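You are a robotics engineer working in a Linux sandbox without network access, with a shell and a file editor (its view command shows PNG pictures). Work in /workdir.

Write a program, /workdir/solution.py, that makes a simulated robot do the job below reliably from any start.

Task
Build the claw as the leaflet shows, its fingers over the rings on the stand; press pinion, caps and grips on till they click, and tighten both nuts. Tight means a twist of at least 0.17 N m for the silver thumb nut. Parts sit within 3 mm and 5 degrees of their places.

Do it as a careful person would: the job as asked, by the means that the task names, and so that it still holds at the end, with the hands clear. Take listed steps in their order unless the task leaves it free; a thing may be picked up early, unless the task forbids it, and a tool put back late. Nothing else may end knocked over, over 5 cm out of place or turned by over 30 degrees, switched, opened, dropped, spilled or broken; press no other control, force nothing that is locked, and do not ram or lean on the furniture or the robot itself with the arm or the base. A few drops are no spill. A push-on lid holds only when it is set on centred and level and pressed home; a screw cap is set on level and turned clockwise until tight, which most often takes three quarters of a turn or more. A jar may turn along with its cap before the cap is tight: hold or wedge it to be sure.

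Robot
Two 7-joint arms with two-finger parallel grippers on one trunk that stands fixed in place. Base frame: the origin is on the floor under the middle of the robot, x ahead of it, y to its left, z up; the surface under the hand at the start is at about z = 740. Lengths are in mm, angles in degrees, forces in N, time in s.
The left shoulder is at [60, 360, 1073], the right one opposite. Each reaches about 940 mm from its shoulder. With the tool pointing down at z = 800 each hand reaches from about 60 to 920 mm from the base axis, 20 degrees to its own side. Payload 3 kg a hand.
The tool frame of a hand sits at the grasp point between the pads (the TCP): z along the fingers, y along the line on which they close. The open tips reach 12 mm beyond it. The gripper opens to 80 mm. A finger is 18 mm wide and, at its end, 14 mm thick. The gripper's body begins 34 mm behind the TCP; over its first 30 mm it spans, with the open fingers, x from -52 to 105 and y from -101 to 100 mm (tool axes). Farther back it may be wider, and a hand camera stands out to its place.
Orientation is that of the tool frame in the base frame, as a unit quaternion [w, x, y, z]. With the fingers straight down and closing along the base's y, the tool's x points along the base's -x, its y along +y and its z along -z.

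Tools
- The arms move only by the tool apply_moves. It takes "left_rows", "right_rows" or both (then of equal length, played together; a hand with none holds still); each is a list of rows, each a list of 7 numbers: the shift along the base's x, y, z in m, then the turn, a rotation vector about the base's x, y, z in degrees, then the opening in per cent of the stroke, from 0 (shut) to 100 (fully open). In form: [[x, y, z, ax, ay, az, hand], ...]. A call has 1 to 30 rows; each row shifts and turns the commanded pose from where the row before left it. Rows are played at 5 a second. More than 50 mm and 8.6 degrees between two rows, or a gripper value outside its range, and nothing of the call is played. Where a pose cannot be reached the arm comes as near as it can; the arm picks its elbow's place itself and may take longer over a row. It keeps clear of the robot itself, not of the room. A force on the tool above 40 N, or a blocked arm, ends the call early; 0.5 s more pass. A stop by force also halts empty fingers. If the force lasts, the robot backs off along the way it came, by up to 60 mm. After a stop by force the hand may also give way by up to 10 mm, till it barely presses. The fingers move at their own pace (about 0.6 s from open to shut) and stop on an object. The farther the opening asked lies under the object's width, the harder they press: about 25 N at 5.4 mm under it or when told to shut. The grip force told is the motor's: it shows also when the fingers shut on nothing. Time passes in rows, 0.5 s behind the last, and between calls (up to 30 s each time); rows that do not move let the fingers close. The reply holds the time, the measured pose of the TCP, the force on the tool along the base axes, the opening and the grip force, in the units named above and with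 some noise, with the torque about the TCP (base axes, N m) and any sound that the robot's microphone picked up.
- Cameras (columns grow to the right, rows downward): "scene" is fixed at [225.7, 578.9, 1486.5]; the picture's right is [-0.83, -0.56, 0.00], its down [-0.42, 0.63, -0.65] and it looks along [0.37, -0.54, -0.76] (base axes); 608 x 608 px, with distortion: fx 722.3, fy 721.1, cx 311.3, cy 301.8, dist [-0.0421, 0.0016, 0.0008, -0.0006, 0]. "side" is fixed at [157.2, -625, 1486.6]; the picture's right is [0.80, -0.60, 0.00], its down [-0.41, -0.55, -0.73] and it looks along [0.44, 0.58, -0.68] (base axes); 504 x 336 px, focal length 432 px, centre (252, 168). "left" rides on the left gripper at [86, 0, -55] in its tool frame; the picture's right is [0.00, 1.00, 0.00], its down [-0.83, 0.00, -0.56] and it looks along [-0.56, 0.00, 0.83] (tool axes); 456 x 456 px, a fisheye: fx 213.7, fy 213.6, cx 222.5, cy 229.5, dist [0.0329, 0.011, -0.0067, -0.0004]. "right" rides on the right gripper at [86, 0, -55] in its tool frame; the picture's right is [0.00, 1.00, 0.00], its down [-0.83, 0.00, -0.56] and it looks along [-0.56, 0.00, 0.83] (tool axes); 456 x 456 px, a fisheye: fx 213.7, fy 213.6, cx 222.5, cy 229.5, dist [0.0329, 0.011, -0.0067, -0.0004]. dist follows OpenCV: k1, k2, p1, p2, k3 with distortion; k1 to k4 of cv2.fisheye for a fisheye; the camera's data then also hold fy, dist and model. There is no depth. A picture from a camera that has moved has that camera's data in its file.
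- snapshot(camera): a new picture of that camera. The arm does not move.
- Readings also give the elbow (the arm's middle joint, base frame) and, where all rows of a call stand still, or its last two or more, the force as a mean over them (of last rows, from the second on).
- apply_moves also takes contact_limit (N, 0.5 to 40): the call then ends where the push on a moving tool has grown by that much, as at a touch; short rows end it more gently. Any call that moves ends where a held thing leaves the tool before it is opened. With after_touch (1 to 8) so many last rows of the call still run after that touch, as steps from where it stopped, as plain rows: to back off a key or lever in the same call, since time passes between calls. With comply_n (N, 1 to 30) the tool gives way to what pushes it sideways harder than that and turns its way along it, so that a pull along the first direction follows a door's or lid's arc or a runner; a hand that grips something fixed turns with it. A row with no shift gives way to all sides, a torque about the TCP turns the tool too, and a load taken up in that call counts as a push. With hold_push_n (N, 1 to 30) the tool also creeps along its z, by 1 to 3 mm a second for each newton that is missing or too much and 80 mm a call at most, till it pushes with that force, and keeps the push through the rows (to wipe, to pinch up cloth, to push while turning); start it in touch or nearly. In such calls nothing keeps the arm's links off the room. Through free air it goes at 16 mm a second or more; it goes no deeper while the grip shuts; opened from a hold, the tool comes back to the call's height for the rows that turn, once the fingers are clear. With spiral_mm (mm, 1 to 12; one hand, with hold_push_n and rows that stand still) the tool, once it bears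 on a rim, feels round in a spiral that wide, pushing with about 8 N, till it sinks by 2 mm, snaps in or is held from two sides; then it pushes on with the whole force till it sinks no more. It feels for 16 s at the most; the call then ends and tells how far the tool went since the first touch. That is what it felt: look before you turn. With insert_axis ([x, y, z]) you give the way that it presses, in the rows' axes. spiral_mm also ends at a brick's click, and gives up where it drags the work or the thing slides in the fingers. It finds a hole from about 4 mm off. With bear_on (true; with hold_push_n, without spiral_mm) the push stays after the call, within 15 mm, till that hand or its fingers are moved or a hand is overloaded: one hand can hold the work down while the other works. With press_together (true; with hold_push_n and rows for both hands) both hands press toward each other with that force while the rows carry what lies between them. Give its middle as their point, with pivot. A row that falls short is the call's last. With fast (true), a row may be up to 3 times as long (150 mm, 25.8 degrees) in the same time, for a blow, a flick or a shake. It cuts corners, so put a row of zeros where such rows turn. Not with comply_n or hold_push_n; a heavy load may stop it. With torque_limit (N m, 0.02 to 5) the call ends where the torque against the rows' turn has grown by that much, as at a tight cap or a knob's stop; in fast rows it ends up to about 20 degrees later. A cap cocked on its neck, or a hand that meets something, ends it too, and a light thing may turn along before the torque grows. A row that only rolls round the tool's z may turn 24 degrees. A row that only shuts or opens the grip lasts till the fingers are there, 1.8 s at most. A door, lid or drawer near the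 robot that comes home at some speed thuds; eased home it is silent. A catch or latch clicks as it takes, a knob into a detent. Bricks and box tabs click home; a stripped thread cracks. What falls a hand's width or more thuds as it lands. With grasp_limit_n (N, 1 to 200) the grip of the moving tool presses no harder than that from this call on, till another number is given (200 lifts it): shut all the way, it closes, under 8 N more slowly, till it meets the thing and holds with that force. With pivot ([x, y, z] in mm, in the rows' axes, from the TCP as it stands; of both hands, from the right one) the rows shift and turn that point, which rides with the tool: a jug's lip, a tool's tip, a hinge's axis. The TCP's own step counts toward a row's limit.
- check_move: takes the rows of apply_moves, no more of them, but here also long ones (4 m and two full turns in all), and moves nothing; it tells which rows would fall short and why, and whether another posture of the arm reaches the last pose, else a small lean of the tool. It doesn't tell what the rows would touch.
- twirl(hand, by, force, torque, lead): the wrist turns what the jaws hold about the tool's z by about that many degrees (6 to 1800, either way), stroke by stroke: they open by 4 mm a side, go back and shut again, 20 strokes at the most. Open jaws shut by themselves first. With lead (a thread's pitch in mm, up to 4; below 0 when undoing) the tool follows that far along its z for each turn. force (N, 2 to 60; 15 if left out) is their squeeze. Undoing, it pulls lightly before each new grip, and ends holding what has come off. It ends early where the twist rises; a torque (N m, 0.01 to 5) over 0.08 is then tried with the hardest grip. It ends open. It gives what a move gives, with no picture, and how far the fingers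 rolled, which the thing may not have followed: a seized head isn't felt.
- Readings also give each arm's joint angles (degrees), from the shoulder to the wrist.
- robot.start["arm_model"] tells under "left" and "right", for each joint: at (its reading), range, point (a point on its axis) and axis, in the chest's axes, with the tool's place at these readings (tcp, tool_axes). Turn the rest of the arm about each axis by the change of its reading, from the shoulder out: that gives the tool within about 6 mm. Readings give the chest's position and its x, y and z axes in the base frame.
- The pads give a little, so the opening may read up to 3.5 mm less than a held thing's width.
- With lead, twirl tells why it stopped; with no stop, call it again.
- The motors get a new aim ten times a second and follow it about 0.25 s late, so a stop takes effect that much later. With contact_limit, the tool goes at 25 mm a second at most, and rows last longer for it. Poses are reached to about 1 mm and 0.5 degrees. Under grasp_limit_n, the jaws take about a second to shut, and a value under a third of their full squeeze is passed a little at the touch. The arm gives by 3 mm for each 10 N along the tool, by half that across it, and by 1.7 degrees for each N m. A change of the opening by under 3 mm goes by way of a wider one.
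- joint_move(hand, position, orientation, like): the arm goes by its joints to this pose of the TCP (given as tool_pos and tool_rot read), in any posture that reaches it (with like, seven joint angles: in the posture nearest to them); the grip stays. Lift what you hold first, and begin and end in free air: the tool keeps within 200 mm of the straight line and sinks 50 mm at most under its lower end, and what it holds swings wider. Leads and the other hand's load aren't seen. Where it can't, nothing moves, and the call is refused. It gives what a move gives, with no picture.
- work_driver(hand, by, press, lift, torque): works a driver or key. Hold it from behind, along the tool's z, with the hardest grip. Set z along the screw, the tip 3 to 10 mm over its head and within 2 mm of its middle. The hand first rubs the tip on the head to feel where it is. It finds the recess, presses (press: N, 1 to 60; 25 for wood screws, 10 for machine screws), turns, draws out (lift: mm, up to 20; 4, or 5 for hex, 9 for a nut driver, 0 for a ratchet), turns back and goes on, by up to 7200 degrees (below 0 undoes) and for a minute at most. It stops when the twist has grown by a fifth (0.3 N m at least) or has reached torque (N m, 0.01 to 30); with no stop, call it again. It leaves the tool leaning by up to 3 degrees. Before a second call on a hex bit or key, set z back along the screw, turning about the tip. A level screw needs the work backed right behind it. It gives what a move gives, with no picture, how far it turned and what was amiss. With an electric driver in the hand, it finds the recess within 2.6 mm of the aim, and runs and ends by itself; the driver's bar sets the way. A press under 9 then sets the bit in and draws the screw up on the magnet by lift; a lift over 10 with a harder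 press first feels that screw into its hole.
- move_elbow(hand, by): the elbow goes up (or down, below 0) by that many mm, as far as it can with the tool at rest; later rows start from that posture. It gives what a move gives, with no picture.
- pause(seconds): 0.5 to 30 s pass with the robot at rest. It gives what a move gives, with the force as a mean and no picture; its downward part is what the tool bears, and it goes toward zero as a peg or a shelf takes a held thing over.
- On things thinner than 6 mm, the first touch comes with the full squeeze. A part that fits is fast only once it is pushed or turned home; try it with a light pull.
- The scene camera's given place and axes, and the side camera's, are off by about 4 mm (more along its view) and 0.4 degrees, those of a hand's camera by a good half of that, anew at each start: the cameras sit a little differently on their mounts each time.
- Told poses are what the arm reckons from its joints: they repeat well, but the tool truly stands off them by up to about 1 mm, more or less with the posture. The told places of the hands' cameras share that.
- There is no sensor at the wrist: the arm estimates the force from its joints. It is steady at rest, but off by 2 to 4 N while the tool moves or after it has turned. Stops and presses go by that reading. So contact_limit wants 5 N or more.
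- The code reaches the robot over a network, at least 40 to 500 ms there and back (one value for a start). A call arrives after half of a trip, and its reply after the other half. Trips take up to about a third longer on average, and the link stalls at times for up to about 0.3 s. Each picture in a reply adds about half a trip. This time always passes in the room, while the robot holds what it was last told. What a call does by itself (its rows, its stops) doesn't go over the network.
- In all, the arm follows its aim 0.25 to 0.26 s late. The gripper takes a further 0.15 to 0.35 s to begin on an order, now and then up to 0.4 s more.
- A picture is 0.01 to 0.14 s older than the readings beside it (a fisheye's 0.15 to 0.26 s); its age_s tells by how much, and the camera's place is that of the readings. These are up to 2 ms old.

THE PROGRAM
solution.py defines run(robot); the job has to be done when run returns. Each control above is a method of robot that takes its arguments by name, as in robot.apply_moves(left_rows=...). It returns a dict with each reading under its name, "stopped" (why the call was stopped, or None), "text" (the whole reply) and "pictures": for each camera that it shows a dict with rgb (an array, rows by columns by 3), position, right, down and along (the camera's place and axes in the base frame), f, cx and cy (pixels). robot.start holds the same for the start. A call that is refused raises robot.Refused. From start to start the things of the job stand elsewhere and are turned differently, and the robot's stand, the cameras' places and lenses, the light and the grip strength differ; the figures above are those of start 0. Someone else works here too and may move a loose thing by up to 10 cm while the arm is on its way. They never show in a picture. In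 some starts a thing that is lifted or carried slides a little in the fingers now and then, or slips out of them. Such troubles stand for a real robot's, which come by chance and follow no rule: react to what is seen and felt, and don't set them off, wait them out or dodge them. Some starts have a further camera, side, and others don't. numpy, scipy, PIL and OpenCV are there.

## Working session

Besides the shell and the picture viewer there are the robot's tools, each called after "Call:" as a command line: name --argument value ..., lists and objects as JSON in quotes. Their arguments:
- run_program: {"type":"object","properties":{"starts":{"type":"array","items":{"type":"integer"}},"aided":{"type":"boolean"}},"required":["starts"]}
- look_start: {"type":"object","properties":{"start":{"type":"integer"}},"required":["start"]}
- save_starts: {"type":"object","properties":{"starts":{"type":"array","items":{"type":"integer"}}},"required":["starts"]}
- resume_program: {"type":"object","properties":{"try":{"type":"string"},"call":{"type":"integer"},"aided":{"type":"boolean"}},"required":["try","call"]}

Start 0 reads:
time: 0.0
left_tool_pos: [614.6, 247.9, 1012.6]
left_tool_rot: [0.0, -0.001, 1.0, 0.0]
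left_wrist_force: [0.0, 0.0, 0.0]
left_torque: [0.0, 0.0, 0.0]
left_gripper_width: 79.9
left_gripper_force: 0.0
left_joint angles: [6.9, 6.7, 4.7, 119.2, -0.7, 54.2, 11.9]
left_elbow: [177.0, 339.2, 1376.9]
right_tool_pos: [486.2, -189.4, 1041.5]
right_tool_rot: [0.0, 0.0, 1.0, 0.0]
right_wrist_force: [0.0, 0.0, 0.0]
right_torque: [0.0, 0.0, 0.0]
right_gripper_width: 79.9
right_gripper_force: 0.0
right_joint angles: [13.8, -13.3, 7.7, 137.9, 2.2, 55.3, 20.2]
right_elbow: [64.1, -348.0, 1399.1]
chest position: [0.0, -0.1, 1072.9]
chest axes: [[1.0, 0.0004, 0.0], [-0.0004, 1.0, 0.0], [0.0, 0.0, 1.0]]
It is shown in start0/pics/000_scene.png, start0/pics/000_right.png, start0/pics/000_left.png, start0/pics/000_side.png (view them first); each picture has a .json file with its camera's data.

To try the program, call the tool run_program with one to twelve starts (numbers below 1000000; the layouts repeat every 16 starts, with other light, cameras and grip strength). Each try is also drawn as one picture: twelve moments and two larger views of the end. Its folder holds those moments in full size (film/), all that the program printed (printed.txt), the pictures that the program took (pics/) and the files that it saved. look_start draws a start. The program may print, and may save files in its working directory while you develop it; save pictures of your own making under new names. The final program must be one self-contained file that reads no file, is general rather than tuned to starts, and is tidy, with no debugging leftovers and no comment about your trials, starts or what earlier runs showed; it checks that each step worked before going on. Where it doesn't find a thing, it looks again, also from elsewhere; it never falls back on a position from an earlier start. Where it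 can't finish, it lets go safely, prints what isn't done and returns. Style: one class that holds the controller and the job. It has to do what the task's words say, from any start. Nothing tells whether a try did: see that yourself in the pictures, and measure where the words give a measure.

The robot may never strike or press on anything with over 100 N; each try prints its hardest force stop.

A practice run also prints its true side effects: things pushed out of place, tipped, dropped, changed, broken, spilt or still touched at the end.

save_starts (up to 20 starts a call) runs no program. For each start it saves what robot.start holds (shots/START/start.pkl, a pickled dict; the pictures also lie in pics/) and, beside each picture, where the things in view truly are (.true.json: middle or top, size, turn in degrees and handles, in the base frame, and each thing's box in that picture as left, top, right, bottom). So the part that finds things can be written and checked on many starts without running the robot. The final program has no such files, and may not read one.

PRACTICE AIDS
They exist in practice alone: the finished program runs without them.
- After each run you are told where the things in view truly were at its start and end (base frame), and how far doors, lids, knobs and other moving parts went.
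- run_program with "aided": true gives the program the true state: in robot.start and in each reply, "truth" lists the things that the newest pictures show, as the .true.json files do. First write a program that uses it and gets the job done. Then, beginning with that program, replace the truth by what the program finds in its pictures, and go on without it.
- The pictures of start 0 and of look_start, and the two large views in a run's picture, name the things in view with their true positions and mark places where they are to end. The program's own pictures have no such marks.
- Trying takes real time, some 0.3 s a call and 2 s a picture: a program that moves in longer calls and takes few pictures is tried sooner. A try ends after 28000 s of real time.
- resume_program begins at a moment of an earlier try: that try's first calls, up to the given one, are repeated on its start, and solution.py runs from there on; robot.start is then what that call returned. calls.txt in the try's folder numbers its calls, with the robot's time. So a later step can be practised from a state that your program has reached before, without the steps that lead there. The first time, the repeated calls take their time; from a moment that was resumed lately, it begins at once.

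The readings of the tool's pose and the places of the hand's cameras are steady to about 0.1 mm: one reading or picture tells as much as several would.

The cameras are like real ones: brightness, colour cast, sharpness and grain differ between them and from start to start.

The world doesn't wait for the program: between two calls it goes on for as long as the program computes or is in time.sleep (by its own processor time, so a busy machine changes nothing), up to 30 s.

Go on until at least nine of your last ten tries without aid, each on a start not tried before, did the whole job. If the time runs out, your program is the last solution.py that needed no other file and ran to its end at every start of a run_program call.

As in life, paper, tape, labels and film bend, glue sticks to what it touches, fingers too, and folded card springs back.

```bash
cd /workdir; ls -laR . | head -60; cat start0/pics/*.json; nproc; free -g; python3 -V; pip list 2>/dev/null
```

```text
.:
total 16
drwxr-xr-x  4 agent agent 4096 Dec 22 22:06 .
drwxr-xr-x 22 root  root  4096 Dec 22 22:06 ..
drwxr-xr-x  2 agent agent 4096 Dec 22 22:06 pics
drwxr-xr-x  3 agent agent 4096 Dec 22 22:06 start0

./pics:
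total 8
drwxr-xr-x 2 agent agent 4096 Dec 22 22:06 .
drwxr-xr-x 4 agent agent 4096 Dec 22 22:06 ..

./start0:
total 12
drwxr-xr-x 3 agent agent 4096 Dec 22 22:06 .
drwxr-xr-x 4 agent agent 4096 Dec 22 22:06 ..
drwxr-xr-x 2 agent agent 4096 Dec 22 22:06 pics

./start0/pics:
total 1364
drwxr-xr-x 2 agent agent   4096 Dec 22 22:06 .
drwxr-xr-x 3 agent agent   4096 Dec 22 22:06 ..
-rw-r--r-- 1 agent agent    267 Jan  1  1970 000_left.json
-rw-r--r-- 1 agent agent 308033 Jan  1  1970 000_left.png
-rw-r--r-- 1 agent agent    268 Jan  1  1970 000_right.json
-rw-r--r-- 1 agent agent 275005 Jan  1  1970 000_right.png
-rw-r--r-- 1 agent agent    274 Jan  1  1970 000_scene.json
-rw-r--r-- 1 agent agent 503411 Jan  1  1970 000_scene.png
-rw-r--r-- 1 agent agent    196 Jan  1  1970 000_side.json
-rw-r--r-- 1 agent agent 275155 Jan  1  1970 000_side.png
{"position": [529.2, 248.1, 1067.3], "right": [-0.0002, 1.0, 0.0002], "down": [0.8267, -0.0, 0.5626], "along": [0.5626, 0.0003, -0.8267], "f": 213.7, "cx": 222.5, "cy": 229.5, "fy": 213.6, "dist": [0.0329, 0.011, -0.0067, -0.0004], "model": "fisheye", "age_s": 0.176}{"position": [401.3, -189.9, 1095.8], "right": [0.0012, 1.0, 0.0008], "down": [0.8266, -0.0014, 0.5627], "along": [0.5627, -0.0, -0.8266], "f": 213.7, "cx": 222.5, "cy": 229.5, "fy": 213.6, "dist": [0.0329, 0.011, -0.0067, -0.0004], "model": "fisheye", "age_s": 0.171}{"position": [225.7, 578.9, 1486.5], "right": [-0.8297, -0.5582, 0.0], "down": [-0.422, 0.6274, -0.6545], "along": [0.3653, -0.543, -0.7561], "f": 722.3, "cx": 311.3, "cy": 301.8, "fy": 721.1, "dist": [-0.0421, 0.0016, 0.0008, -0.0006, 0], "model": "radial", "age_s": 0.072}{"position": [157.2, -625.0, 1486.6], "right": [0.8004, -0.5995, 0.0], "down": [-0.4093, -0.5465, -0.7306], "along": [0.438, 0.5847, -0.6828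], "f": 432.1, "cx": 252.0, "cy": 168.0, "age_s": 0.078}2
               total        used        free      shared  buff/cache   available
Mem:               3           0           3           0           0           3
Swap:              0           0           0
Python 3.13.15
```

View /workdir/start0/pics/000_scene.png

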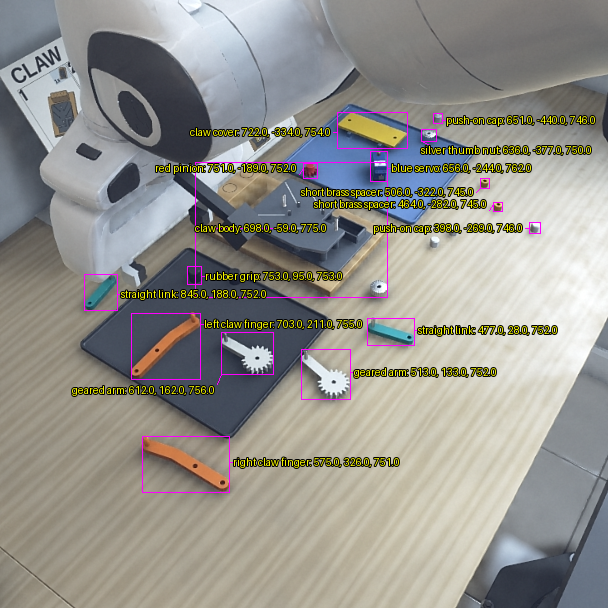

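View /workdir/start0/pics/000_right.png

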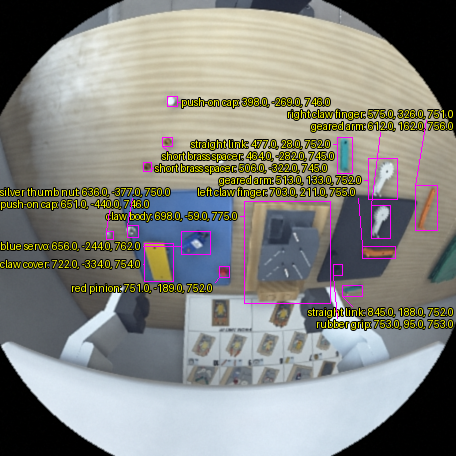

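View /workdir/start0/pics/000_left.png

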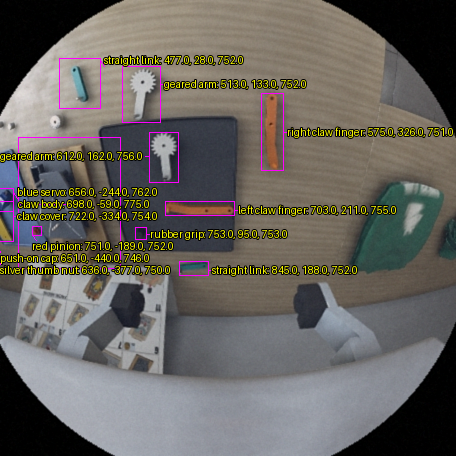

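View /workdir/start0/pics/000_side.png

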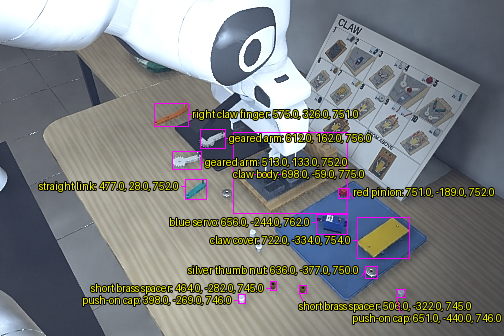

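Call:
save_starts --starts '[0,1,2,3,4,5,6,7,8,9,10,11,12,13,14,15]'

```text
shots/0: start.pkl, pics/000_scene.true.json, pics/000_right.true.json, pics/000_left.true.json, pics/000_side.true.json
shots/1: start.pkl, pics/000_scene.true.json, pics/000_right.true.json, pics/000_left.true.json, pics/000_side.true.json
shots/2: start.pkl, pics/000_scene.true.json, pics/000_right.true.json, pics/000_left.true.json, pics/000_side.true.json
shots/3: start.pkl, pics/000_scene.true.json, pics/000_right.true.json, pics/000_left.true.json, pics/000_side.true.json
shots/4: start.pkl, pics/000_scene.true.json, pics/000_right.true.json, pics/000_left.true.json, pics/000_side.true.json
shots/5: start.pkl, pics/000_scene.true.json, pics/000_right.true.json, pics/000_left.true.json, pics/000_side.true.json
shots/6: start.pkl, pics/000_scene.true.json, pics/000_right.true.json, pics/000_left.true.json, pics/000_side.true.json
shots/7: start.pkl, pics/000_scene.true.json, pics/000_right.true.json, pics/000_left.true.json, pics/000_side.true.json
shots/8: start.pkl, pics/000_scene.true.json, pics/000_right.true.json, pics/000_left.true.json, pics/000_side.true.json
shots/9: start.pkl, pics/000_scene.true.json, pics/000_right.true.json, pics/000_left.true.json, pics/000_side.true.json
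shots/10: start.pkl, pics/000_scene.true.json, pics/000_right.true.json, pics/000_left.true.json, pics/000_side.true.json
shots/11: start.pkl, pics/000_scene.true.json, pics/000_right.true.json, pics/000_left.true.json, pics/000_side.true.json
shots/12: start.pkl, pics/000_scene.true.json, pics/000_right.true.json, pics/000_left.true.json, pics/000_side.true.json
shots/13: start.pkl, pics/000_scene.true.json, pics/000_right.true.json, pics/000_left.true.json, pics/000_side.true.json
shots/14: start.pkl, pics/000_scene.true.json, pics/000_right.true.json, pics/000_left.true.json, pics/000_side.true.json
shots/15: start.pkl, pics/000_scene.true.json, pics/000_right.true.json, pics/000_left.true.json, pics/000_side.true.json
```

```bash
cd /workdir; ls -la shots/0 shots/0/pics; cat shots/0/pics/000_scene.true.json; echo; python3 -c "
import pickle, numpy, scipy, cv2, PIL
print(numpy.__version__, scipy.__version__, cv2.__version__, PIL.__version__)
d=pickle.load(open('shots/0/start.pkl','rb'))
for k,v in d.items():
    if k=='pictures':
        for c,p in v.items(): print(c,{a:(b if a!='rgb' else b.shape) for a,b in p.items()})
    else: print(repr(k),v)
"; which gcc g++ cc clang; python3 -c "import torch"; python3 -c "import matplotlib"; python3 -c "import numba"; python3 -c "import sklearn"; python3 -c "import mujoco"
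```

```text
shots/0:
total 2816
drwxr-xr-x  3 agent agent    4096 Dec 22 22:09 .
drwxr-xr-x 18 agent agent    4096 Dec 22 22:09 ..
drwxr-xr-x  2 agent agent    4096 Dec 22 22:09 pics
-rw-r--r--  1 agent agent 2869999 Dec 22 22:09 start.pkl

shots/0/pics:
total 1324
drwxr-xr-x 2 agent agent   4096 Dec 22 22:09 .
drwxr-xr-x 3 agent agent   4096 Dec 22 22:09 ..
-rw-r--r-- 1 agent agent    267 Jan  1  1970 000_left.json
-rw-r--r-- 1 agent agent 302539 Jan  1  1970 000_left.png
-rw-r--r-- 1 agent agent   2689 Jan  1  1970 000_left.true.json
-rw-r--r-- 1 agent agent    268 Jan  1  1970 000_right.json
-rw-r--r-- 1 agent agent 254909 Jan  1  1970 000_right.png
-rw-r--r-- 1 agent agent   2785 Jan  1  1970 000_right.true.json
-rw-r--r-- 1 agent agent    274 Jan  1  1970 000_scene.json
-rw-r--r-- 1 agent agent 494188 Jan  1  1970 000_scene.png
-rw-r--r-- 1 agent agent   2785 Jan  1  1970 000_scene.true.json
-rw-r--r-- 1 agent agent    196 Jan  1  1970 000_side.json
-rw-r--r-- 1 agent agent 256853 Jan  1  1970 000_side.png
-rw-r--r-- 1 agent agent   2699 Jan  1  1970 000_side.true.json
{"time_s": 0.0, "things": [{"name": "claw body", "centre": [698.0, -59.0, 775.0], "size": [152.0, 242.0, 69.0], "yaw": -91.0, "tilt": 0, "foot_top_z": [740.0, 809.0], "box": [195, 162, 387, 297]}, {"name": "blue servo", "centre": [656.0, -244.0, 762.0], "size": [20.0, 65.0, 36.0], "yaw": -143.0, "tilt": 0, "foot_top_z": [744.0, 780.0], "box": [370, 151, 387, 181]}, {"name": "geared arm", "centre": [513.0, 133.0, 752.0], "size": [40.0, 76.0, 24.0], "yaw": -103.0, "tilt": 0, "foot_top_z": [740.0, 764.0], "box": [301, 349, 350, 399]}, {"name": "straight link", "centre": [845.0, 188.0, 752.0], "size": [13.0, 63.0, 24.0], "yaw": -171.0, "tilt": 0, "foot_top_z": [740.0, 764.0], "box": [84, 274, 117, 310]},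 {"name": "left claw finger", "centre": [703.0, 211.0, 755.0], "size": [41.0, 113.0, 23.0], "yaw": -169.0, "tilt": 0, "foot_top_z": [744.0, 767.0], "box": [131, 313, 200, 379]}, {"name": "short brass spacer", "centre": [464.0, -282.0, 745.0], "size": [12.0, 12.0, 10.0], "yaw": -92.0, "tilt": 0, "foot_top_z": [740.0, 750.0], "box": [493, 202, 502, 211]}, {"name": "geared arm", "centre": [612.0, 162.0, 756.0], "size": [40.0, 76.0, 24.0], "yaw": -90.0, "tilt": 0, "foot_top_z": [744.0, 768.0], "box": [221, 332, 273, 374]}, {"name": "straight link", "centre": [477.0, 28.0, 752.0], "size": [13.0, 63.0, 24.0], "yaw": -78.0, "tilt": 0, "foot_top_z": [740.0, 764.0], "box": [367, 318, 414, 345]}, {"name": "right claw finger", "centre": [575.0, 326.0, 751.0], "size": [41.0, 113.0, 23.0], "yaw": -99.0, "tilt": 0, "foot_top_z": [740.0, 763.0], "box": [142, 436, 229, 492]}, {"name": "short brass spacer", "centre": [506.0, -322.0, 745.0], "size": [12.0, 12.0, 10.0], "yaw": -94.0, "tilt": 0, "foot_top_z": [740.0, 750.0], "box": [480, 178, 489, 188]}, {"name": "claw cover", "centre": [722.0, -334.0, 754.0], "size": [46.0, 112.0, 5.0], "yaw": -90.0, "tilt": 0, "foot_top_z": [752.0, 757.0], "box": [337, 112, 407, 148]}, {"name": "red pinion", "centre": [751.0, -189.0, 752.0], "size": [24.0, 23.0, 16.0], "yaw": 159.0, "tilt": 0, "foot_top_z": [744.0, 760.0], "box": [303, 163, 317, 178]}, {"name": "push-on cap", "centre": [651.0, -440.0, 746.0], "size": [13.0, 13.0, 12.0], "yaw": 2.0, "tilt": 0, "foot_top_z": [740.0, 752.0], "box": [433, 113, 442, 123]}, {"name": "push-on cap", "centre": [398.0, -269.0, 746.0], "size": [13.0, 13.0, 12.0], "yaw": 110.0, "tilt": 0, "foot_top_z": [740.0, 752.0], "box": [529, 222, 540, 233]}, {"name": "rubber grip", "centre": [753.0, 95.0, 753.0], "size": [17.0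, 17.0, 19.0], "yaw": 88.0, "tilt": 0, "foot_top_z": [744.0, 763.0], "box": [187, 266, 201, 284]}, {"name": "silver thumb nut", "centre": [636.0, -377.0, 750.0], "size": [24.0, 24.0, 13.0], "yaw": -107.0, "tilt": 0, "foot_top_z": [744.0, 757.0], "box": [421, 129, 436, 141]}]}
2.3.5 1.16.1 4.12.0 12.3.0
'stopped' None
'text' time: 0.0
left_tool_pos: [614.6, 247.9, 1012.6]
left_tool_rot: [0.0, -0.001, 1.0, 0.0]
left_wrist_force: [0.0, 0.0, 0.0]
left_torque: [0.0, 0.0, 0.0]
left_gripper_width: 79.9
left_gripper_force: 0.0
left_joint angles: [6.9, 6.7, 4.7, 119.2, -0.7, 54.2, 11.9]
left_elbow: [177.0, 339.2, 1376.9]
right_tool_pos: [486.2, -189.4, 1041.5]
right_tool_rot: [0.0, 0.0, 1.0, 0.0]
right_wrist_force: [0.0, 0.0, 0.0]
right_torque: [0.0, 0.0, 0.0]
right_gripper_width: 79.9
right_gripper_force: 0.0
right_joint angles: [13.8, -13.3, 7.7, 137.9, 2.2, 55.3, 20.2]
right_elbow: [64.1, -348.0, 1399.1]
chest position: [0.0, -0.1, 1072.9]
chest axes: [[1.0, 0.0004, 0.0], [-0.0004, 1.0, 0.0], [0.0, 0.0, 1.0]]
'time' 0.0
'left_tool_pos' [614.6, 247.9, 1012.6]
'left_tool_rot' [0.0, -0.001, 1.0, 0.0]
'left_wrist_force' [0.0, 0.0, 0.0]
'left_torque' [0.0, 0.0, 0.0]
'left_gripper_width' 79.9
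'left_gripper_force' 0.0
'left_joint angles' [6.9, 6.7, 4.7, 119.2, -0.7, 54.2, 11.9]
'left_elbow' [177.0, 339.2, 1376.9]
'right_tool_pos' [486.2, -189.4, 1041.5]
'right_tool_rot' [0.0, 0.0, 1.0, 0.0]
'right_wrist_force' [0.0, 0.0, 0.0]
'right_torque' [0.0, 0.0, 0.0]
'right_gripper_width' 79.9
'right_gripper_force' 0.0
'right_joint angles' [13.8, -13.3, 7.7, 137.9, 2.2, 55.3, 20.2]
'right_elbow' [64.1, -348.0, 1399.1]
'chest position' [0.0, -0.1, 1072.9]
'chest axes' [[1.0, 0.0004, 0.0], [-0.0004, 1.0, 0.0], [0.0, 0.0, 1.0]]
scene {'position': array([ 225.7,  578.9, 1486.5]), 'right': array([-0.8297, -0.5582,  0.    ]), 'down': array([-0.422 ,  0.6274, -0.6545]), 'along': array([ 0.3653, -0.543 , -0.7561]), 'f': 722.3, 'cx': 311.3, 'cy': 301.8, 'fy': 721.1, 'dist': array([-0.0421,  0.0016,  0.0008, -0.0006,  0.    ]), 'model': 'radial', 'age_s': 0.072, 'rgb': (608, 608, 3)}
right {'position': array([ 401.3, -189.9, 1095.8]), 'right': array([1.2e-03, 1.0e+00, 8.0e-04]), 'down': array([ 0.8266, -0.0014,  0.5627]), 'along': array([ 0.5627, -0.    , -0.8266]), 'f': 213.7, 'cx': 222.5, 'cy': 229.5, 'fy': 213.6, 'dist': array([ 0.0329,  0.011 , -0.0067, -0.0004]), 'model': 'fisheye', 'age_s': 0.171, 'rgb': (456, 456, 3)}
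left {'position': array([ 529.2,  248.1, 1067.3]), 'right': array([-2.e-04,  1.e+00,  2.e-04]), 'down': array([ 0.8267, -0.    ,  0.5626]), 'along': array([ 5.626e-01,  3.000e-04, -8.267e-01]), 'f': 213.7, 'cx': 222.5, 'cy': 229.5, 'fy': 213.6, 'dist': array([ 0.0329,  0.011 , -0.0067, -0.0004]), 'model': 'fisheye', 'age_s': 0.176, 'rgb': (456, 456, 3)}
side {'position': array([ 157.2, -625. , 1486.6]), 'right': array([ 0.8004, -0.5995,  0.    ]), 'down': array([-0.4093, -0.5465, -0.7306]), 'along': array([ 0.438 ,  0.5847, -0.6828]), 'f': 432.1, 'cx': 252.0, 'cy': 168.0, 'age_s': 0.078, 'rgb': (336, 504, 3)}
'arm_model' {'left': {'at': [6.88, 6.67, 4.68, 119.15, -0.67, 54.2, 11.94], 'range': [[-164.0, 164.0], [-99.0, 99.0], [-164.0, 164.0], [6.0, 174.0], [-164.0, 164.0], [-33.0, 179.0], [-209.0, 119.0]], 'point': [[60.0, 360.0, 0.0], [60.0, 360.0, 0.0], [96.5, 355.6, 313.9], [176.7, 339.1, 304.3], [528.9, 265.8, 146.6], [528.9, 265.8, 146.6], [615.0, 247.6, 39.5]], 'axis': [[0.0, 0.0, -1.0], [0.1197, 0.9928, 0.0], [-0.1154, 0.0139, -0.9932], [0.1998, 0.9798, -0.0095], [-0.7935, 0.1675, 0.585], [0.2065, 0.9785, -0.0001], [0.0002, 0.0, 1.0]], 'slides': [False, False, False, False, False, False, False], 'tcp': [614.9, 247.6, -60.5], 'tool_axes': [[-1.0, -0.0005, 0.0002], [-0.0005, 1.0, 0.0], [-0.0002, 0.0, -1.0]]}, 'right': {'at': [13.82, -13.28, 7.75, 137.86, 2.2, 55.31, 20.16], 'range': [[-164.0, 164.0], [-99.0, 99.0], [-164.0, 164.0], [6.0, 174.0], [-164.0, 164.0], [-33.0, 179.0], [-209.0, 119.0]], 'point': [[60.0, -360.0, 0.0], [60.0, -360.0, 0.0], [-10.5, -377.3, 307.6], [64.1, -347.5, 326.3], [403.6, -219.8, 175.6], [403.6, -219.8, 175.6], [486.2, -189.5, 68.6]], 'axis': [[0.0, 0.0, 1.0], [-0.2389, 0.9711, 0.0], [-0.223, -0.0549, 0.9733], [-0.3641, 0.9309, -0.0309],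 [0.7721, 0.283, -0.569], [-0.3438, 0.939, 0.0006], [-0.0001, 0.0006, -1.0]], 'slides': [False, False, False, False, False, False, False], 'tcp': [486.2, -189.4, -31.4], 'tool_axes': [[-1.0, 0.001, 0.0001], [0.001, 1.0, 0.0006], [-0.0001, 0.0006, -1.0]]}}which: no gcc in (/usr/local/sbin:/usr/local/bin:/usr/sbin:/usr/bin:/sbin:/bin)
which: no g++ in (/usr/local/sbin:/usr/local/bin:/usr/sbin:/usr/bin:/sbin:/bin)
which: no cc in (/usr/local/sbin:/usr/local/bin:/usr/sbin:/usr/bin:/sbin:/bin)
which: no clang in (/usr/local/sbin:/usr/local/bin:/usr/sbin:/usr/bin:/sbin:/bin)
Traceback (most recent call last):
  File "<string>", line 1, in <module>
    import torch
ModuleNotFoundError: No module named 'torch'
Traceback (most recent call last):
  File "<string>", line 1, in <module>
    import matplotlib
ModuleNotFoundError: No module named 'matplotlib'
Traceback (most recent call last):
  File "<string>", line 1, in <module>
    import numba
ModuleNotFoundError: No module named 'numba'
Traceback (most recent call last):
  File "<string>", line 1, in <module>
    import sklearn
ModuleNotFoundError: No module named 'sklearn'
```

```bash
cd /workdir; mkdir -p v; python3 -c "
import cv2, numpy as np, json, glob
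for cam in ['scene','side']:
  for g in range(4):
    ims=[cv2.imread(f'shots/{i}/pics/000_{cam}.png') for i in range(4*g,4*g+4)]
    cv2.imwrite(f'v/{cam}{g}.png',np.vstack([np.hstack(ims[:2]),np.hstack(ims[2:])]))
for i in range(16):
    th={}
    for f in glob.glob(f'shots/{i}/pics/*.true.json'):
        for t in json.load(open(f))['things']:
            th[(t['name'],tuple(t['centre']))]=t
    print('---',i,len(th))
    if i<4:
      for k,t in sorted(th.items()): print('  ',t['name'],t['centre'],t['size'],t['yaw'],t['tilt'],t['foot_top_z'], {a:b for a,b in t.items() if a not in ('name','centre','size','yaw','tilt','foot_top_z','box')} or '')
"

```

```text
--- 0 16
   blue servo [656.0, -244.0, 762.0] [20.0, 65.0, 36.0] -143.0 0 [744.0, 780.0] 
   claw body [698.0, -59.0, 775.0] [152.0, 242.0, 69.0] -91.0 0 [740.0, 809.0] 
   claw cover [722.0, -334.0, 754.0] [46.0, 112.0, 5.0] -90.0 0 [752.0, 757.0] 
   geared arm [513.0, 133.0, 752.0] [40.0, 76.0, 24.0] -103.0 0 [740.0, 764.0] 
   geared arm [612.0, 162.0, 756.0] [40.0, 76.0, 24.0] -90.0 0 [744.0, 768.0] 
   left claw finger [703.0, 211.0, 755.0] [41.0, 113.0, 23.0] -169.0 0 [744.0, 767.0] 
   push-on cap [398.0, -269.0, 746.0] [13.0, 13.0, 12.0] 110.0 0 [740.0, 752.0] 
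   push-on cap [651.0, -440.0, 746.0] [13.0, 13.0, 12.0] 2.0 0 [740.0, 752.0] 
   red pinion [751.0, -189.0, 752.0] [24.0, 23.0, 16.0] 159.0 0 [744.0, 760.0] 
   right claw finger [575.0, 326.0, 751.0] [41.0, 113.0, 23.0] -99.0 0 [740.0, 763.0] 
   rubber grip [753.0, 95.0, 753.0] [17.0, 17.0, 19.0] 88.0 0 [744.0, 763.0] 
   short brass spacer [464.0, -282.0, 745.0] [12.0, 12.0, 10.0] -92.0 0 [740.0, 750.0] 
   short brass spacer [506.0, -322.0, 745.0] [12.0, 12.0, 10.0] -94.0 0 [740.0, 750.0] 
   silver thumb nut [636.0, -377.0, 750.0] [24.0, 24.0, 13.0] -107.0 0 [744.0, 757.0] 
   straight link [477.0, 28.0, 752.0] [13.0, 63.0, 24.0] -78.0 0 [740.0, 764.0] 
   straight link [845.0, 188.0, 752.0] [13.0, 63.0, 24.0] -171.0 0 [740.0, 764.0] 
--- 1 16
   blue servo [729.0, -366.0, 758.0] [20.0, 65.0, 36.0] 168.0 0 [740.0, 776.0] 
   claw body [688.0, -3.0, 775.0] [152.0, 242.0, 69.0] -86.0 0 [740.0, 809.0] 
   claw cover [722.0, -284.0, 754.0] [46.0, 112.0, 5.0] -90.0 0 [752.0, 757.0] 
   geared arm [494.0, 200.0, 752.0] [40.0, 76.0, 24.0] -145.0 0 [740.0, 764.0] 
   geared arm [644.0, 213.0, 756.0] [40.0, 76.0, 24.0] 60.0 0 [744.0, 768.0] 
   left claw finger [750.0, 298.0, 755.0] [41.0, 113.0, 23.0] -73.0 0 [744.0, 767.0] 
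   push-on cap [486.0, -227.0, 746.0] [13.0, 13.0, 12.0] -31.0 0 [740.0, 752.0] 
   push-on cap [527.0, -33.0, 746.0] [13.0, 13.0, 12.0] -59.0 0 [740.0, 752.0] 
   red pinion [509.0, -85.0, 748.0] [24.0, 23.0, 16.0] -35.0 0 [740.0, 756.0] 
   right claw finger [764.0, 185.0, 755.0] [41.0, 113.0, 23.0] 138.0 0 [744.0, 767.0] 
   rubber grip [629.0, -260.0, 753.0] [17.0, 17.0, 19.0] -102.0 0 [744.0, 763.0] 
   short brass spacer [567.0, -164.0, 749.0] [12.0, 12.0, 10.0] 80.0 0 [744.0, 754.0] 
   short brass spacer [634.0, -348.0, 745.0] [12.0, 12.0, 10.0] -138.0 0 [740.0, 750.0] 
   silver thumb nut [769.0, -223.0, 750.0] [24.0, 24.0, 13.0] 47.0 0 [744.0, 757.0] 
   straight link [496.0, 359.0, 752.0] [13.0, 63.0, 24.0] -4.0 0 [740.0, 764.0] 
   straight link [506.0, 105.0, 752.0] [13.0, 63.0, 24.0] 55.0 0 [740.0, 764.0] 
--- 2 16
   blue servo [891.0, -218.0, 758.0] [20.0, 65.0, 36.0] -101.0 0 [740.0, 776.0] 
   claw body [673.0, 40.0, 775.0] [152.0, 242.0, 69.0] -90.0 0 [740.0, 809.0] 
   claw cover [722.0, -234.0, 754.0] [46.0, 112.0, 5.0] -90.0 0 [752.0, 757.0] 
   geared arm [497.0, 109.0, 752.0] [40.0, 76.0, 24.0] 140.0 0 [740.0, 764.0] 
   geared arm [612.0, 328.0, 756.0] [40.0, 76.0, 24.0] -90.0 0 [744.0, 768.0] 
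   left claw finger [737.0, 304.0, 755.0] [41.0, 113.0, 23.0] -49.0 0 [744.0, 767.0] 
   push-on cap [486.0, -144.0, 746.0] [13.0, 13.0, 12.0] -180.0 0 [740.0, 752.0] 
   push-on cap [709.0, -84.0, 750.0] [13.0, 13.0, 12.0] -115.0 0 [744.0, 756.0] 
   red pinion [600.0, -108.0, 752.0] [24.0, 23.0, 16.0] 4.0 0 [744.0, 760.0] 
   right claw finger [725.0, 193.0, 755.0] [41.0, 113.0, 23.0] 87.0 0 [744.0, 767.0] 
   rubber grip [544.0, -321.0, 749.0] [17.0, 17.0, 19.0] -13.0 0 [740.0, 759.0] 
   short brass spacer [602.0, -315.0, 745.0] [12.0, 12.0, 10.0] 88.0 0 [740.0, 750.0] 
   short brass spacer [748.0, -312.0, 745.0] [12.0, 12.0, 10.0] 24.0 0 [740.0, 750.0] 
   silver thumb nut [629.0, -266.0, 750.0] [24.0, 24.0, 13.0] 42.0 0 [744.0, 757.0] 
   straight link [496.0, 203.0, 752.0] [13.0, 63.0, 24.0] -103.0 0 [740.0, 764.0] 
   straight link [730.0, 445.0, 752.0] [13.0, 63.0, 24.0] -129.0 0 [740.0, 764.0] 
--- 3 16
   blue servo [588.0, -296.0, 762.0] [20.0, 65.0, 36.0] 163.0 0 [744.0, 780.0] 
   claw body [677.0, -47.0, 775.0] [152.0, 242.0, 69.0] -86.0 0 [740.0, 809.0] 
   claw cover [722.0, -334.0, 754.0] [46.0, 112.0, 5.0] -90.0 0 [752.0, 757.0] 
   geared arm [441.0, 127.0, 752.0] [40.0, 76.0, 24.0] 164.0 0 [740.0, 764.0] 
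   geared arm [595.0, 183.0, 756.0] [40.0, 76.0, 24.0] -79.0 0 [744.0, 768.0] 
   left claw finger [731.0, 202.0, 755.0] [41.0, 113.0, 23.0] -90.0 0 [744.0, 767.0] 
   push-on cap [516.0, -293.0, 746.0] [13.0, 13.0, 12.0] -13.0 0 [740.0, 752.0] 
   push-on cap [808.0, -156.0, 746.0] [13.0, 13.0, 12.0] -7.0 0 [740.0, 752.0] 
   red pinion [535.0, -183.0, 748.0] [24.0, 23.0, 16.0] -156.0 0 [740.0, 756.0] 
   right claw finger [728.0, 114.0, 755.0] [41.0, 113.0, 23.0] -70.0 0 [744.0, 767.0] 
   rubber grip [503.0, -360.0, 749.0] [17.0, 17.0, 19.0] -135.0 0 [740.0, 759.0] 
   short brass spacer [463.0, -349.0, 745.0] [12.0, 12.0, 10.0] -177.0 0 [740.0, 750.0] 
   short brass spacer [794.0, -261.0, 749.0] [12.0, 12.0, 10.0] -128.0 0 [744.0, 754.0] 
   silver thumb nut [535.0, -251.0, 746.0] [24.0, 24.0, 13.0] -148.0 0 [740.0, 753.0] 
   straight link [446.0, 283.0, 752.0] [13.0, 63.0, 24.0] -37.0 0 [740.0, 764.0] 
   straight link [629.0, 301.0, 752.0] [13.0, 63.0, 24.0] -82.0 0 [740.0, 764.0] 
--- 4 16
--- 5 16
--- 6 16
--- 7 16
--- 8 16
--- 9 16
--- 10 16
--- 11 16
--- 12 16
--- 13 16
--- 14 16
--- 15 16
```

View /workdir/v/scene0.png

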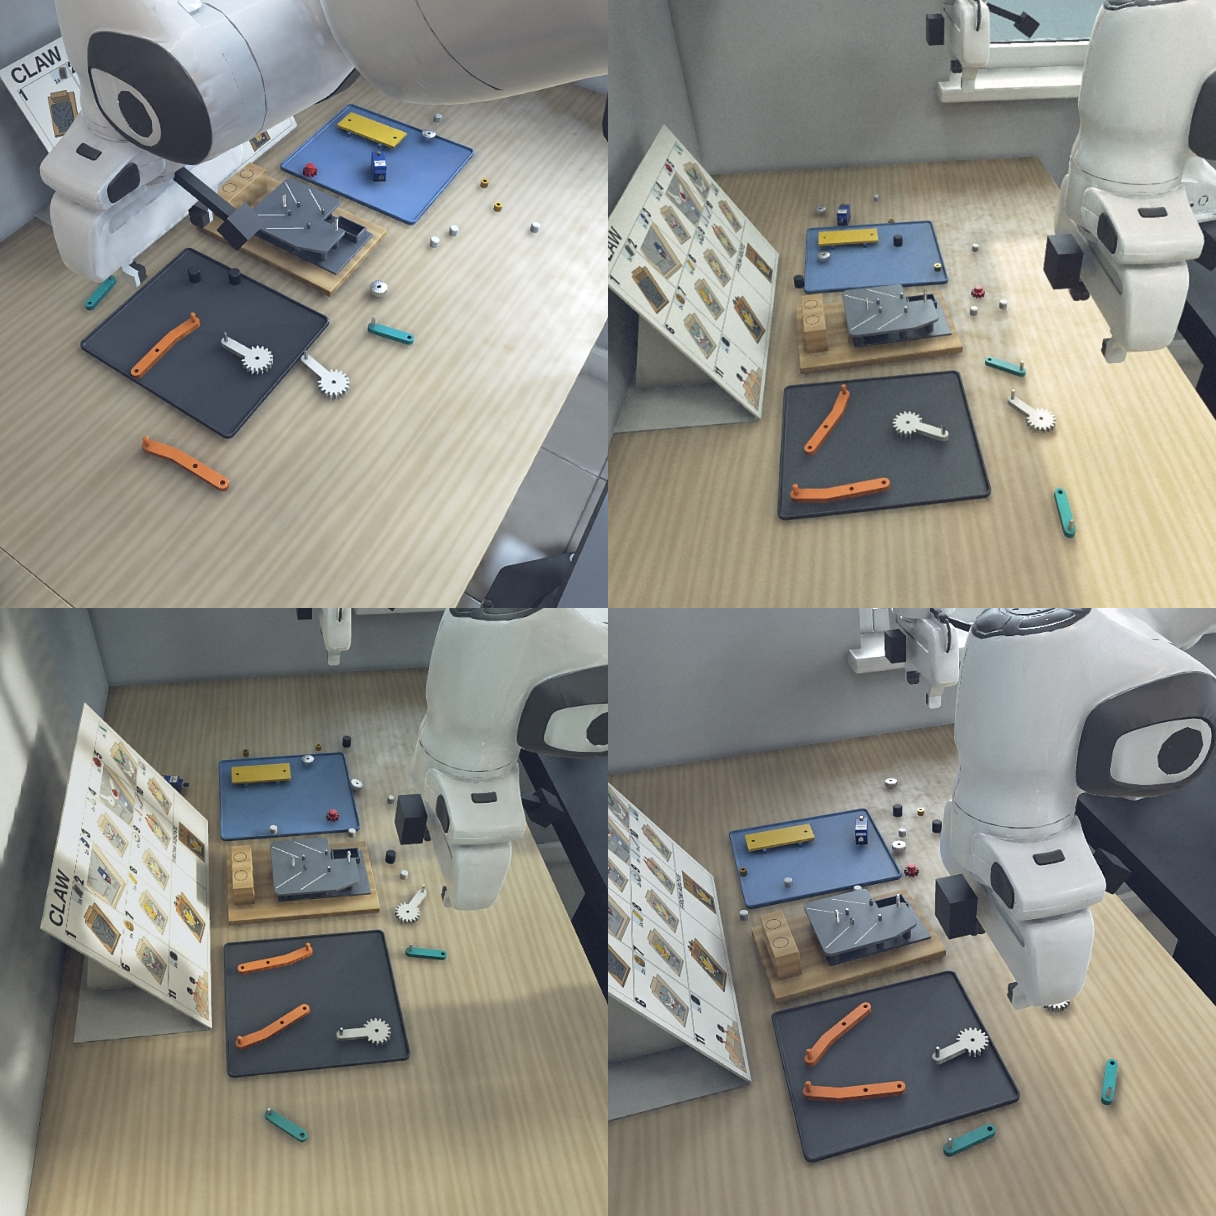

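View /workdir/v/side0.png

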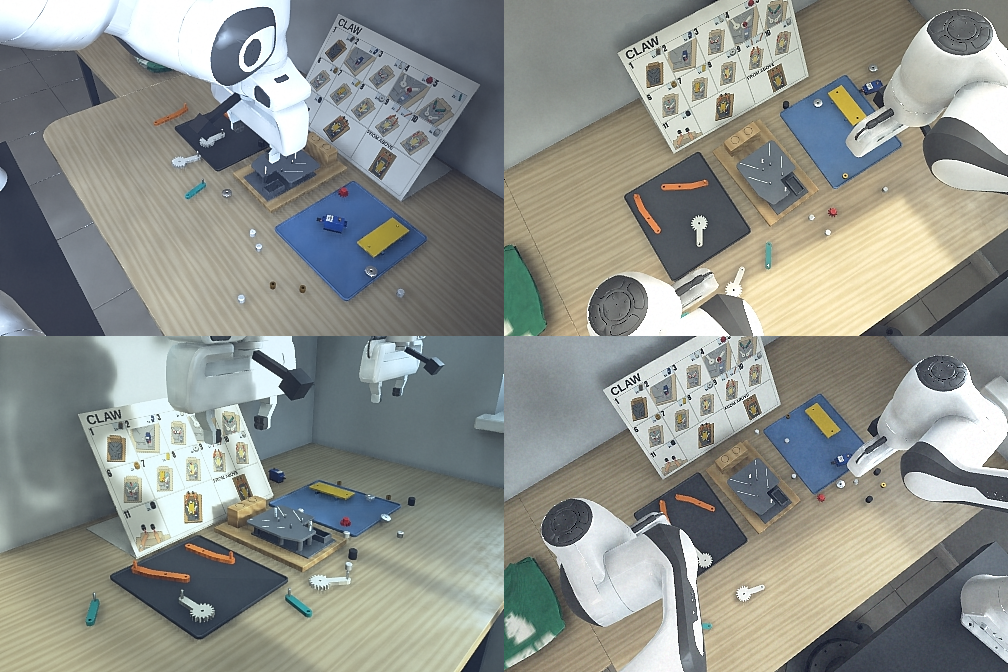

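```bash
cd /workdir; python3 -c "
import cv2, numpy as np, json, glob
ims=[cv2.resize(cv2.imread(f'shots/{i}/pics/000_scene.png'),(480,480),interpolation=cv2.INTER_AREA) for i in range(4,16)]
cv2.imwrite('v/all.png',np.vstack([np.hstack(ims[4*k:4*k+4]) for k in range(3)]))
import collections,pickle
R=collections.defaultdict(list)
for i in range(16):
    th={}
    for f in glob.glob(f'shots/{i}/pics/*.true.json'):
        for t in json.load(open(f))['things']:
            th[(t['name'],tuple(t['centre']))]=t
    for t in th.values(): R[t['name']].append(t['centre']+[t['yaw']]+t['size']+t['foot_top_z'])
    d=pickle.load(open(f'shots/{i}/start.pkl','rb'))
    print(i,d['left_tool_pos'],d['right_tool_pos'],d['chest position'],list(d['pictures']), [ (t['centre'],t['yaw']) for t in th.values() if t['name'] in ('claw body','claw cover')])
np.set_printoptions(suppress=True,linewidth=200)
for k,v in R.items():
    v=np.array(v); print(k,len(v),v.min(0),v.max(0))
"

```

```text
0 [614.6, 247.9, 1012.6] [486.2, -189.4, 1041.5] [0.0, -0.1, 1072.9] ['scene', 'right', 'left', 'side'] [([698.0, -59.0, 775.0], -91.0), ([722.0, -334.0, 754.0], -90.0)]
1 [492.0, 331.1, 1007.4] [534.8, -162.1, 1091.3] [0.0, 0.0, 1073.1] ['scene', 'right', 'left', 'side'] [([688.0, -3.0, 775.0], -86.0), ([722.0, -284.0, 754.0], -90.0)]
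2 [543.5, 292.2, 1056.1] [595.5, -227.9, 1020.9] [0.0, 0.1, 1073.0] ['scene', 'right', 'left', 'side'] [([673.0, 40.0, 775.0], -90.0), ([722.0, -234.0, 754.0], -90.0)]
3 [613.6, 290.3, 1006.0] [490.8, -262.4, 1017.9] [-0.2, 0.1, 1072.9] ['scene', 'right', 'left', 'side'] [([677.0, -47.0, 775.0], -86.0), ([722.0, -334.0, 754.0], -90.0)]
4 [478.4, 206.1, 1001.1] [534.1, -224.8, 1032.4] [0.0, 0.0, 1073.0] ['scene', 'right', 'left', 'side'] [([673.0, -66.0, 775.0], -89.0), ([722.0, -334.0, 754.0], -90.0)]
5 [489.4, 186.4, 1080.8] [514.1, -246.7, 1086.9] [0.0, -0.0, 1072.9] ['scene', 'right', 'left', 'side'] [([673.0, 40.0, 775.0], -90.0), ([722.0, -234.0, 754.0], -90.0)]
6 [617.2, 269.7, 1072.5] [497.1, -182.7, 1034.9] [0.2, -0.1, 1073.1] ['scene', 'right', 'left', 'side'] [([700.0, 36.0, 775.0], -88.0), ([722.0, -234.0, 754.0], -90.0)]
7 [493.2, 324.8, 1092.5] [498.3, -131.9, 1091.3] [-0.1, 0.0, 1073.2] ['scene', 'right', 'left', 'side'] [([667.0, 21.0, 775.0], -90.0), ([722.0, -234.0, 754.0], -90.0)]
8 [519.3, 314.9, 1030.4] [636.0, -206.3, 1041.6] [-0.2, -0.1, 1072.9] ['scene', 'right', 'left', 'side'] [([734.0, 56.0, 775.0], -92.0), ([772.0, -234.0, 754.0], -90.0)]
9 [549.0, 294.9, 997.6] [519.4, -190.6, 999.3] [0.0, 0.2, 1072.9] ['scene', 'right', 'left', 'side'] [([723.0, -10.0, 775.0], -90.0), ([772.0, -284.0, 754.0], -90.0)]
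10 [606.1, 309.6, 1047.8] [505.0, -160.5, 1053.0] [0.0, 0.1, 1073.0] ['scene', 'right', 'left', 'side'] [([794.0, 34.0, 775.0], -90.0), ([822.0, -234.0, 754.0], -90.0)]
11 [520.1, 163.6, 1085.9] [578.1, -214.9, 1058.3] [0.0, 0.0, 1073.1] ['scene', 'right', 'left', 'side'] [([733.0, 0.0, 775.0], -90.0), ([772.0, -284.0, 754.0], -90.0)]
12 [579.8, 213.0, 1025.2] [572.0, -207.1, 997.0] [0.2, -0.1, 1073.1] ['scene', 'right', 'left', 'side'] [([722.0, -6.0, 775.0], -92.0), ([772.0, -284.0, 754.0], -90.0)]
13 [548.1, 298.9, 1033.6] [480.0, -70.7, 1039.6] [0.0, -0.1, 1072.9] ['scene', 'right', 'left', 'side'] [([738.0, 23.0, 775.0], -91.0), ([772.0, -234.0, 754.0], -90.0)]
14 [403.8, 369.9, 1000.3] [568.1, -121.0, 989.5] [0.1, 0.1, 1073.0] ['scene', 'right', 'left', 'side'] [([673.0, 90.0, 775.0], -90.0), ([722.0, -184.0, 754.0], -90.0)]
15 [481.5, 284.1, 1011.2] [483.9, -225.5, 1033.8] [0.0, 0.1, 1073.0] ['scene', 'right', 'left', 'side'] [([679.0, 55.0, 775.0], -87.0), ([722.0, -234.0, 754.0], -90.0)]
claw body 16 [667. -66. 775. -92. 152. 242.  69. 740. 809.] [794.  90. 775. -86. 152. 242.  69. 740. 809.]
blue servo 16 [ 387. -472.  758. -170.   20.   65.   36.  740.  776.] [934.  -1. 762. 168.  20.  65.  36. 744. 780.]
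geared arm 32 [ 426.   75.  752. -172.   40.   76.   24.  740.  764.] [785. 466. 756. 164.  40.  76.  24. 744. 768.]
straight link 32 [ 406.  -48.  752. -171.   13.   63.   24.  740.  764.] [845. 475. 756. 176.  13.  63.  24. 744. 768.]
left claw finger 16 [ 617.  178.  751. -169.   41.  113.   23.  740.  763.] [844. 444. 755.  94.  41. 113.  23. 744. 767.]
short brass spacer 32 [ 463. -398.  745. -177.   12.   12.   10.  740.  750.] [870. 142. 749. 179.  12.  12.  10. 744. 754.]
right claw finger 16 [ 546.  114.  751. -177.   41.  113.   23.  740.  763.] [831. 405. 755. 138.  41. 113.  23. 744. 767.]
claw cover 16 [ 722. -334.  754.  -90.   46.  112.    5.  752.  757.] [ 822. -184.  754.  -90.   46.  112.    5.  752.  757.]
red pinion 16 [ 502. -417.  748. -168.   24.   23.   16.  740.  756.] [888. 168. 752. 162.  24.  23.  16. 744. 760.]
push-on cap 32 [ 398. -440.  746. -180.   13.   13.   12.  740.  752.] [877. 229. 750. 146.  13.  13.  12. 744. 756.]
rubber grip 16 [ 475. -368.  749. -137.   17.   17.   19.  740.  759.] [841. 188. 753. 151.  17.  17.  19. 744. 763.]
silver thumb nut 16 [ 499. -377.  746. -166.   24.   24.   13.  737.  753.] [816. -88. 750. 171.  24.  24.  13. 744. 759.]
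```

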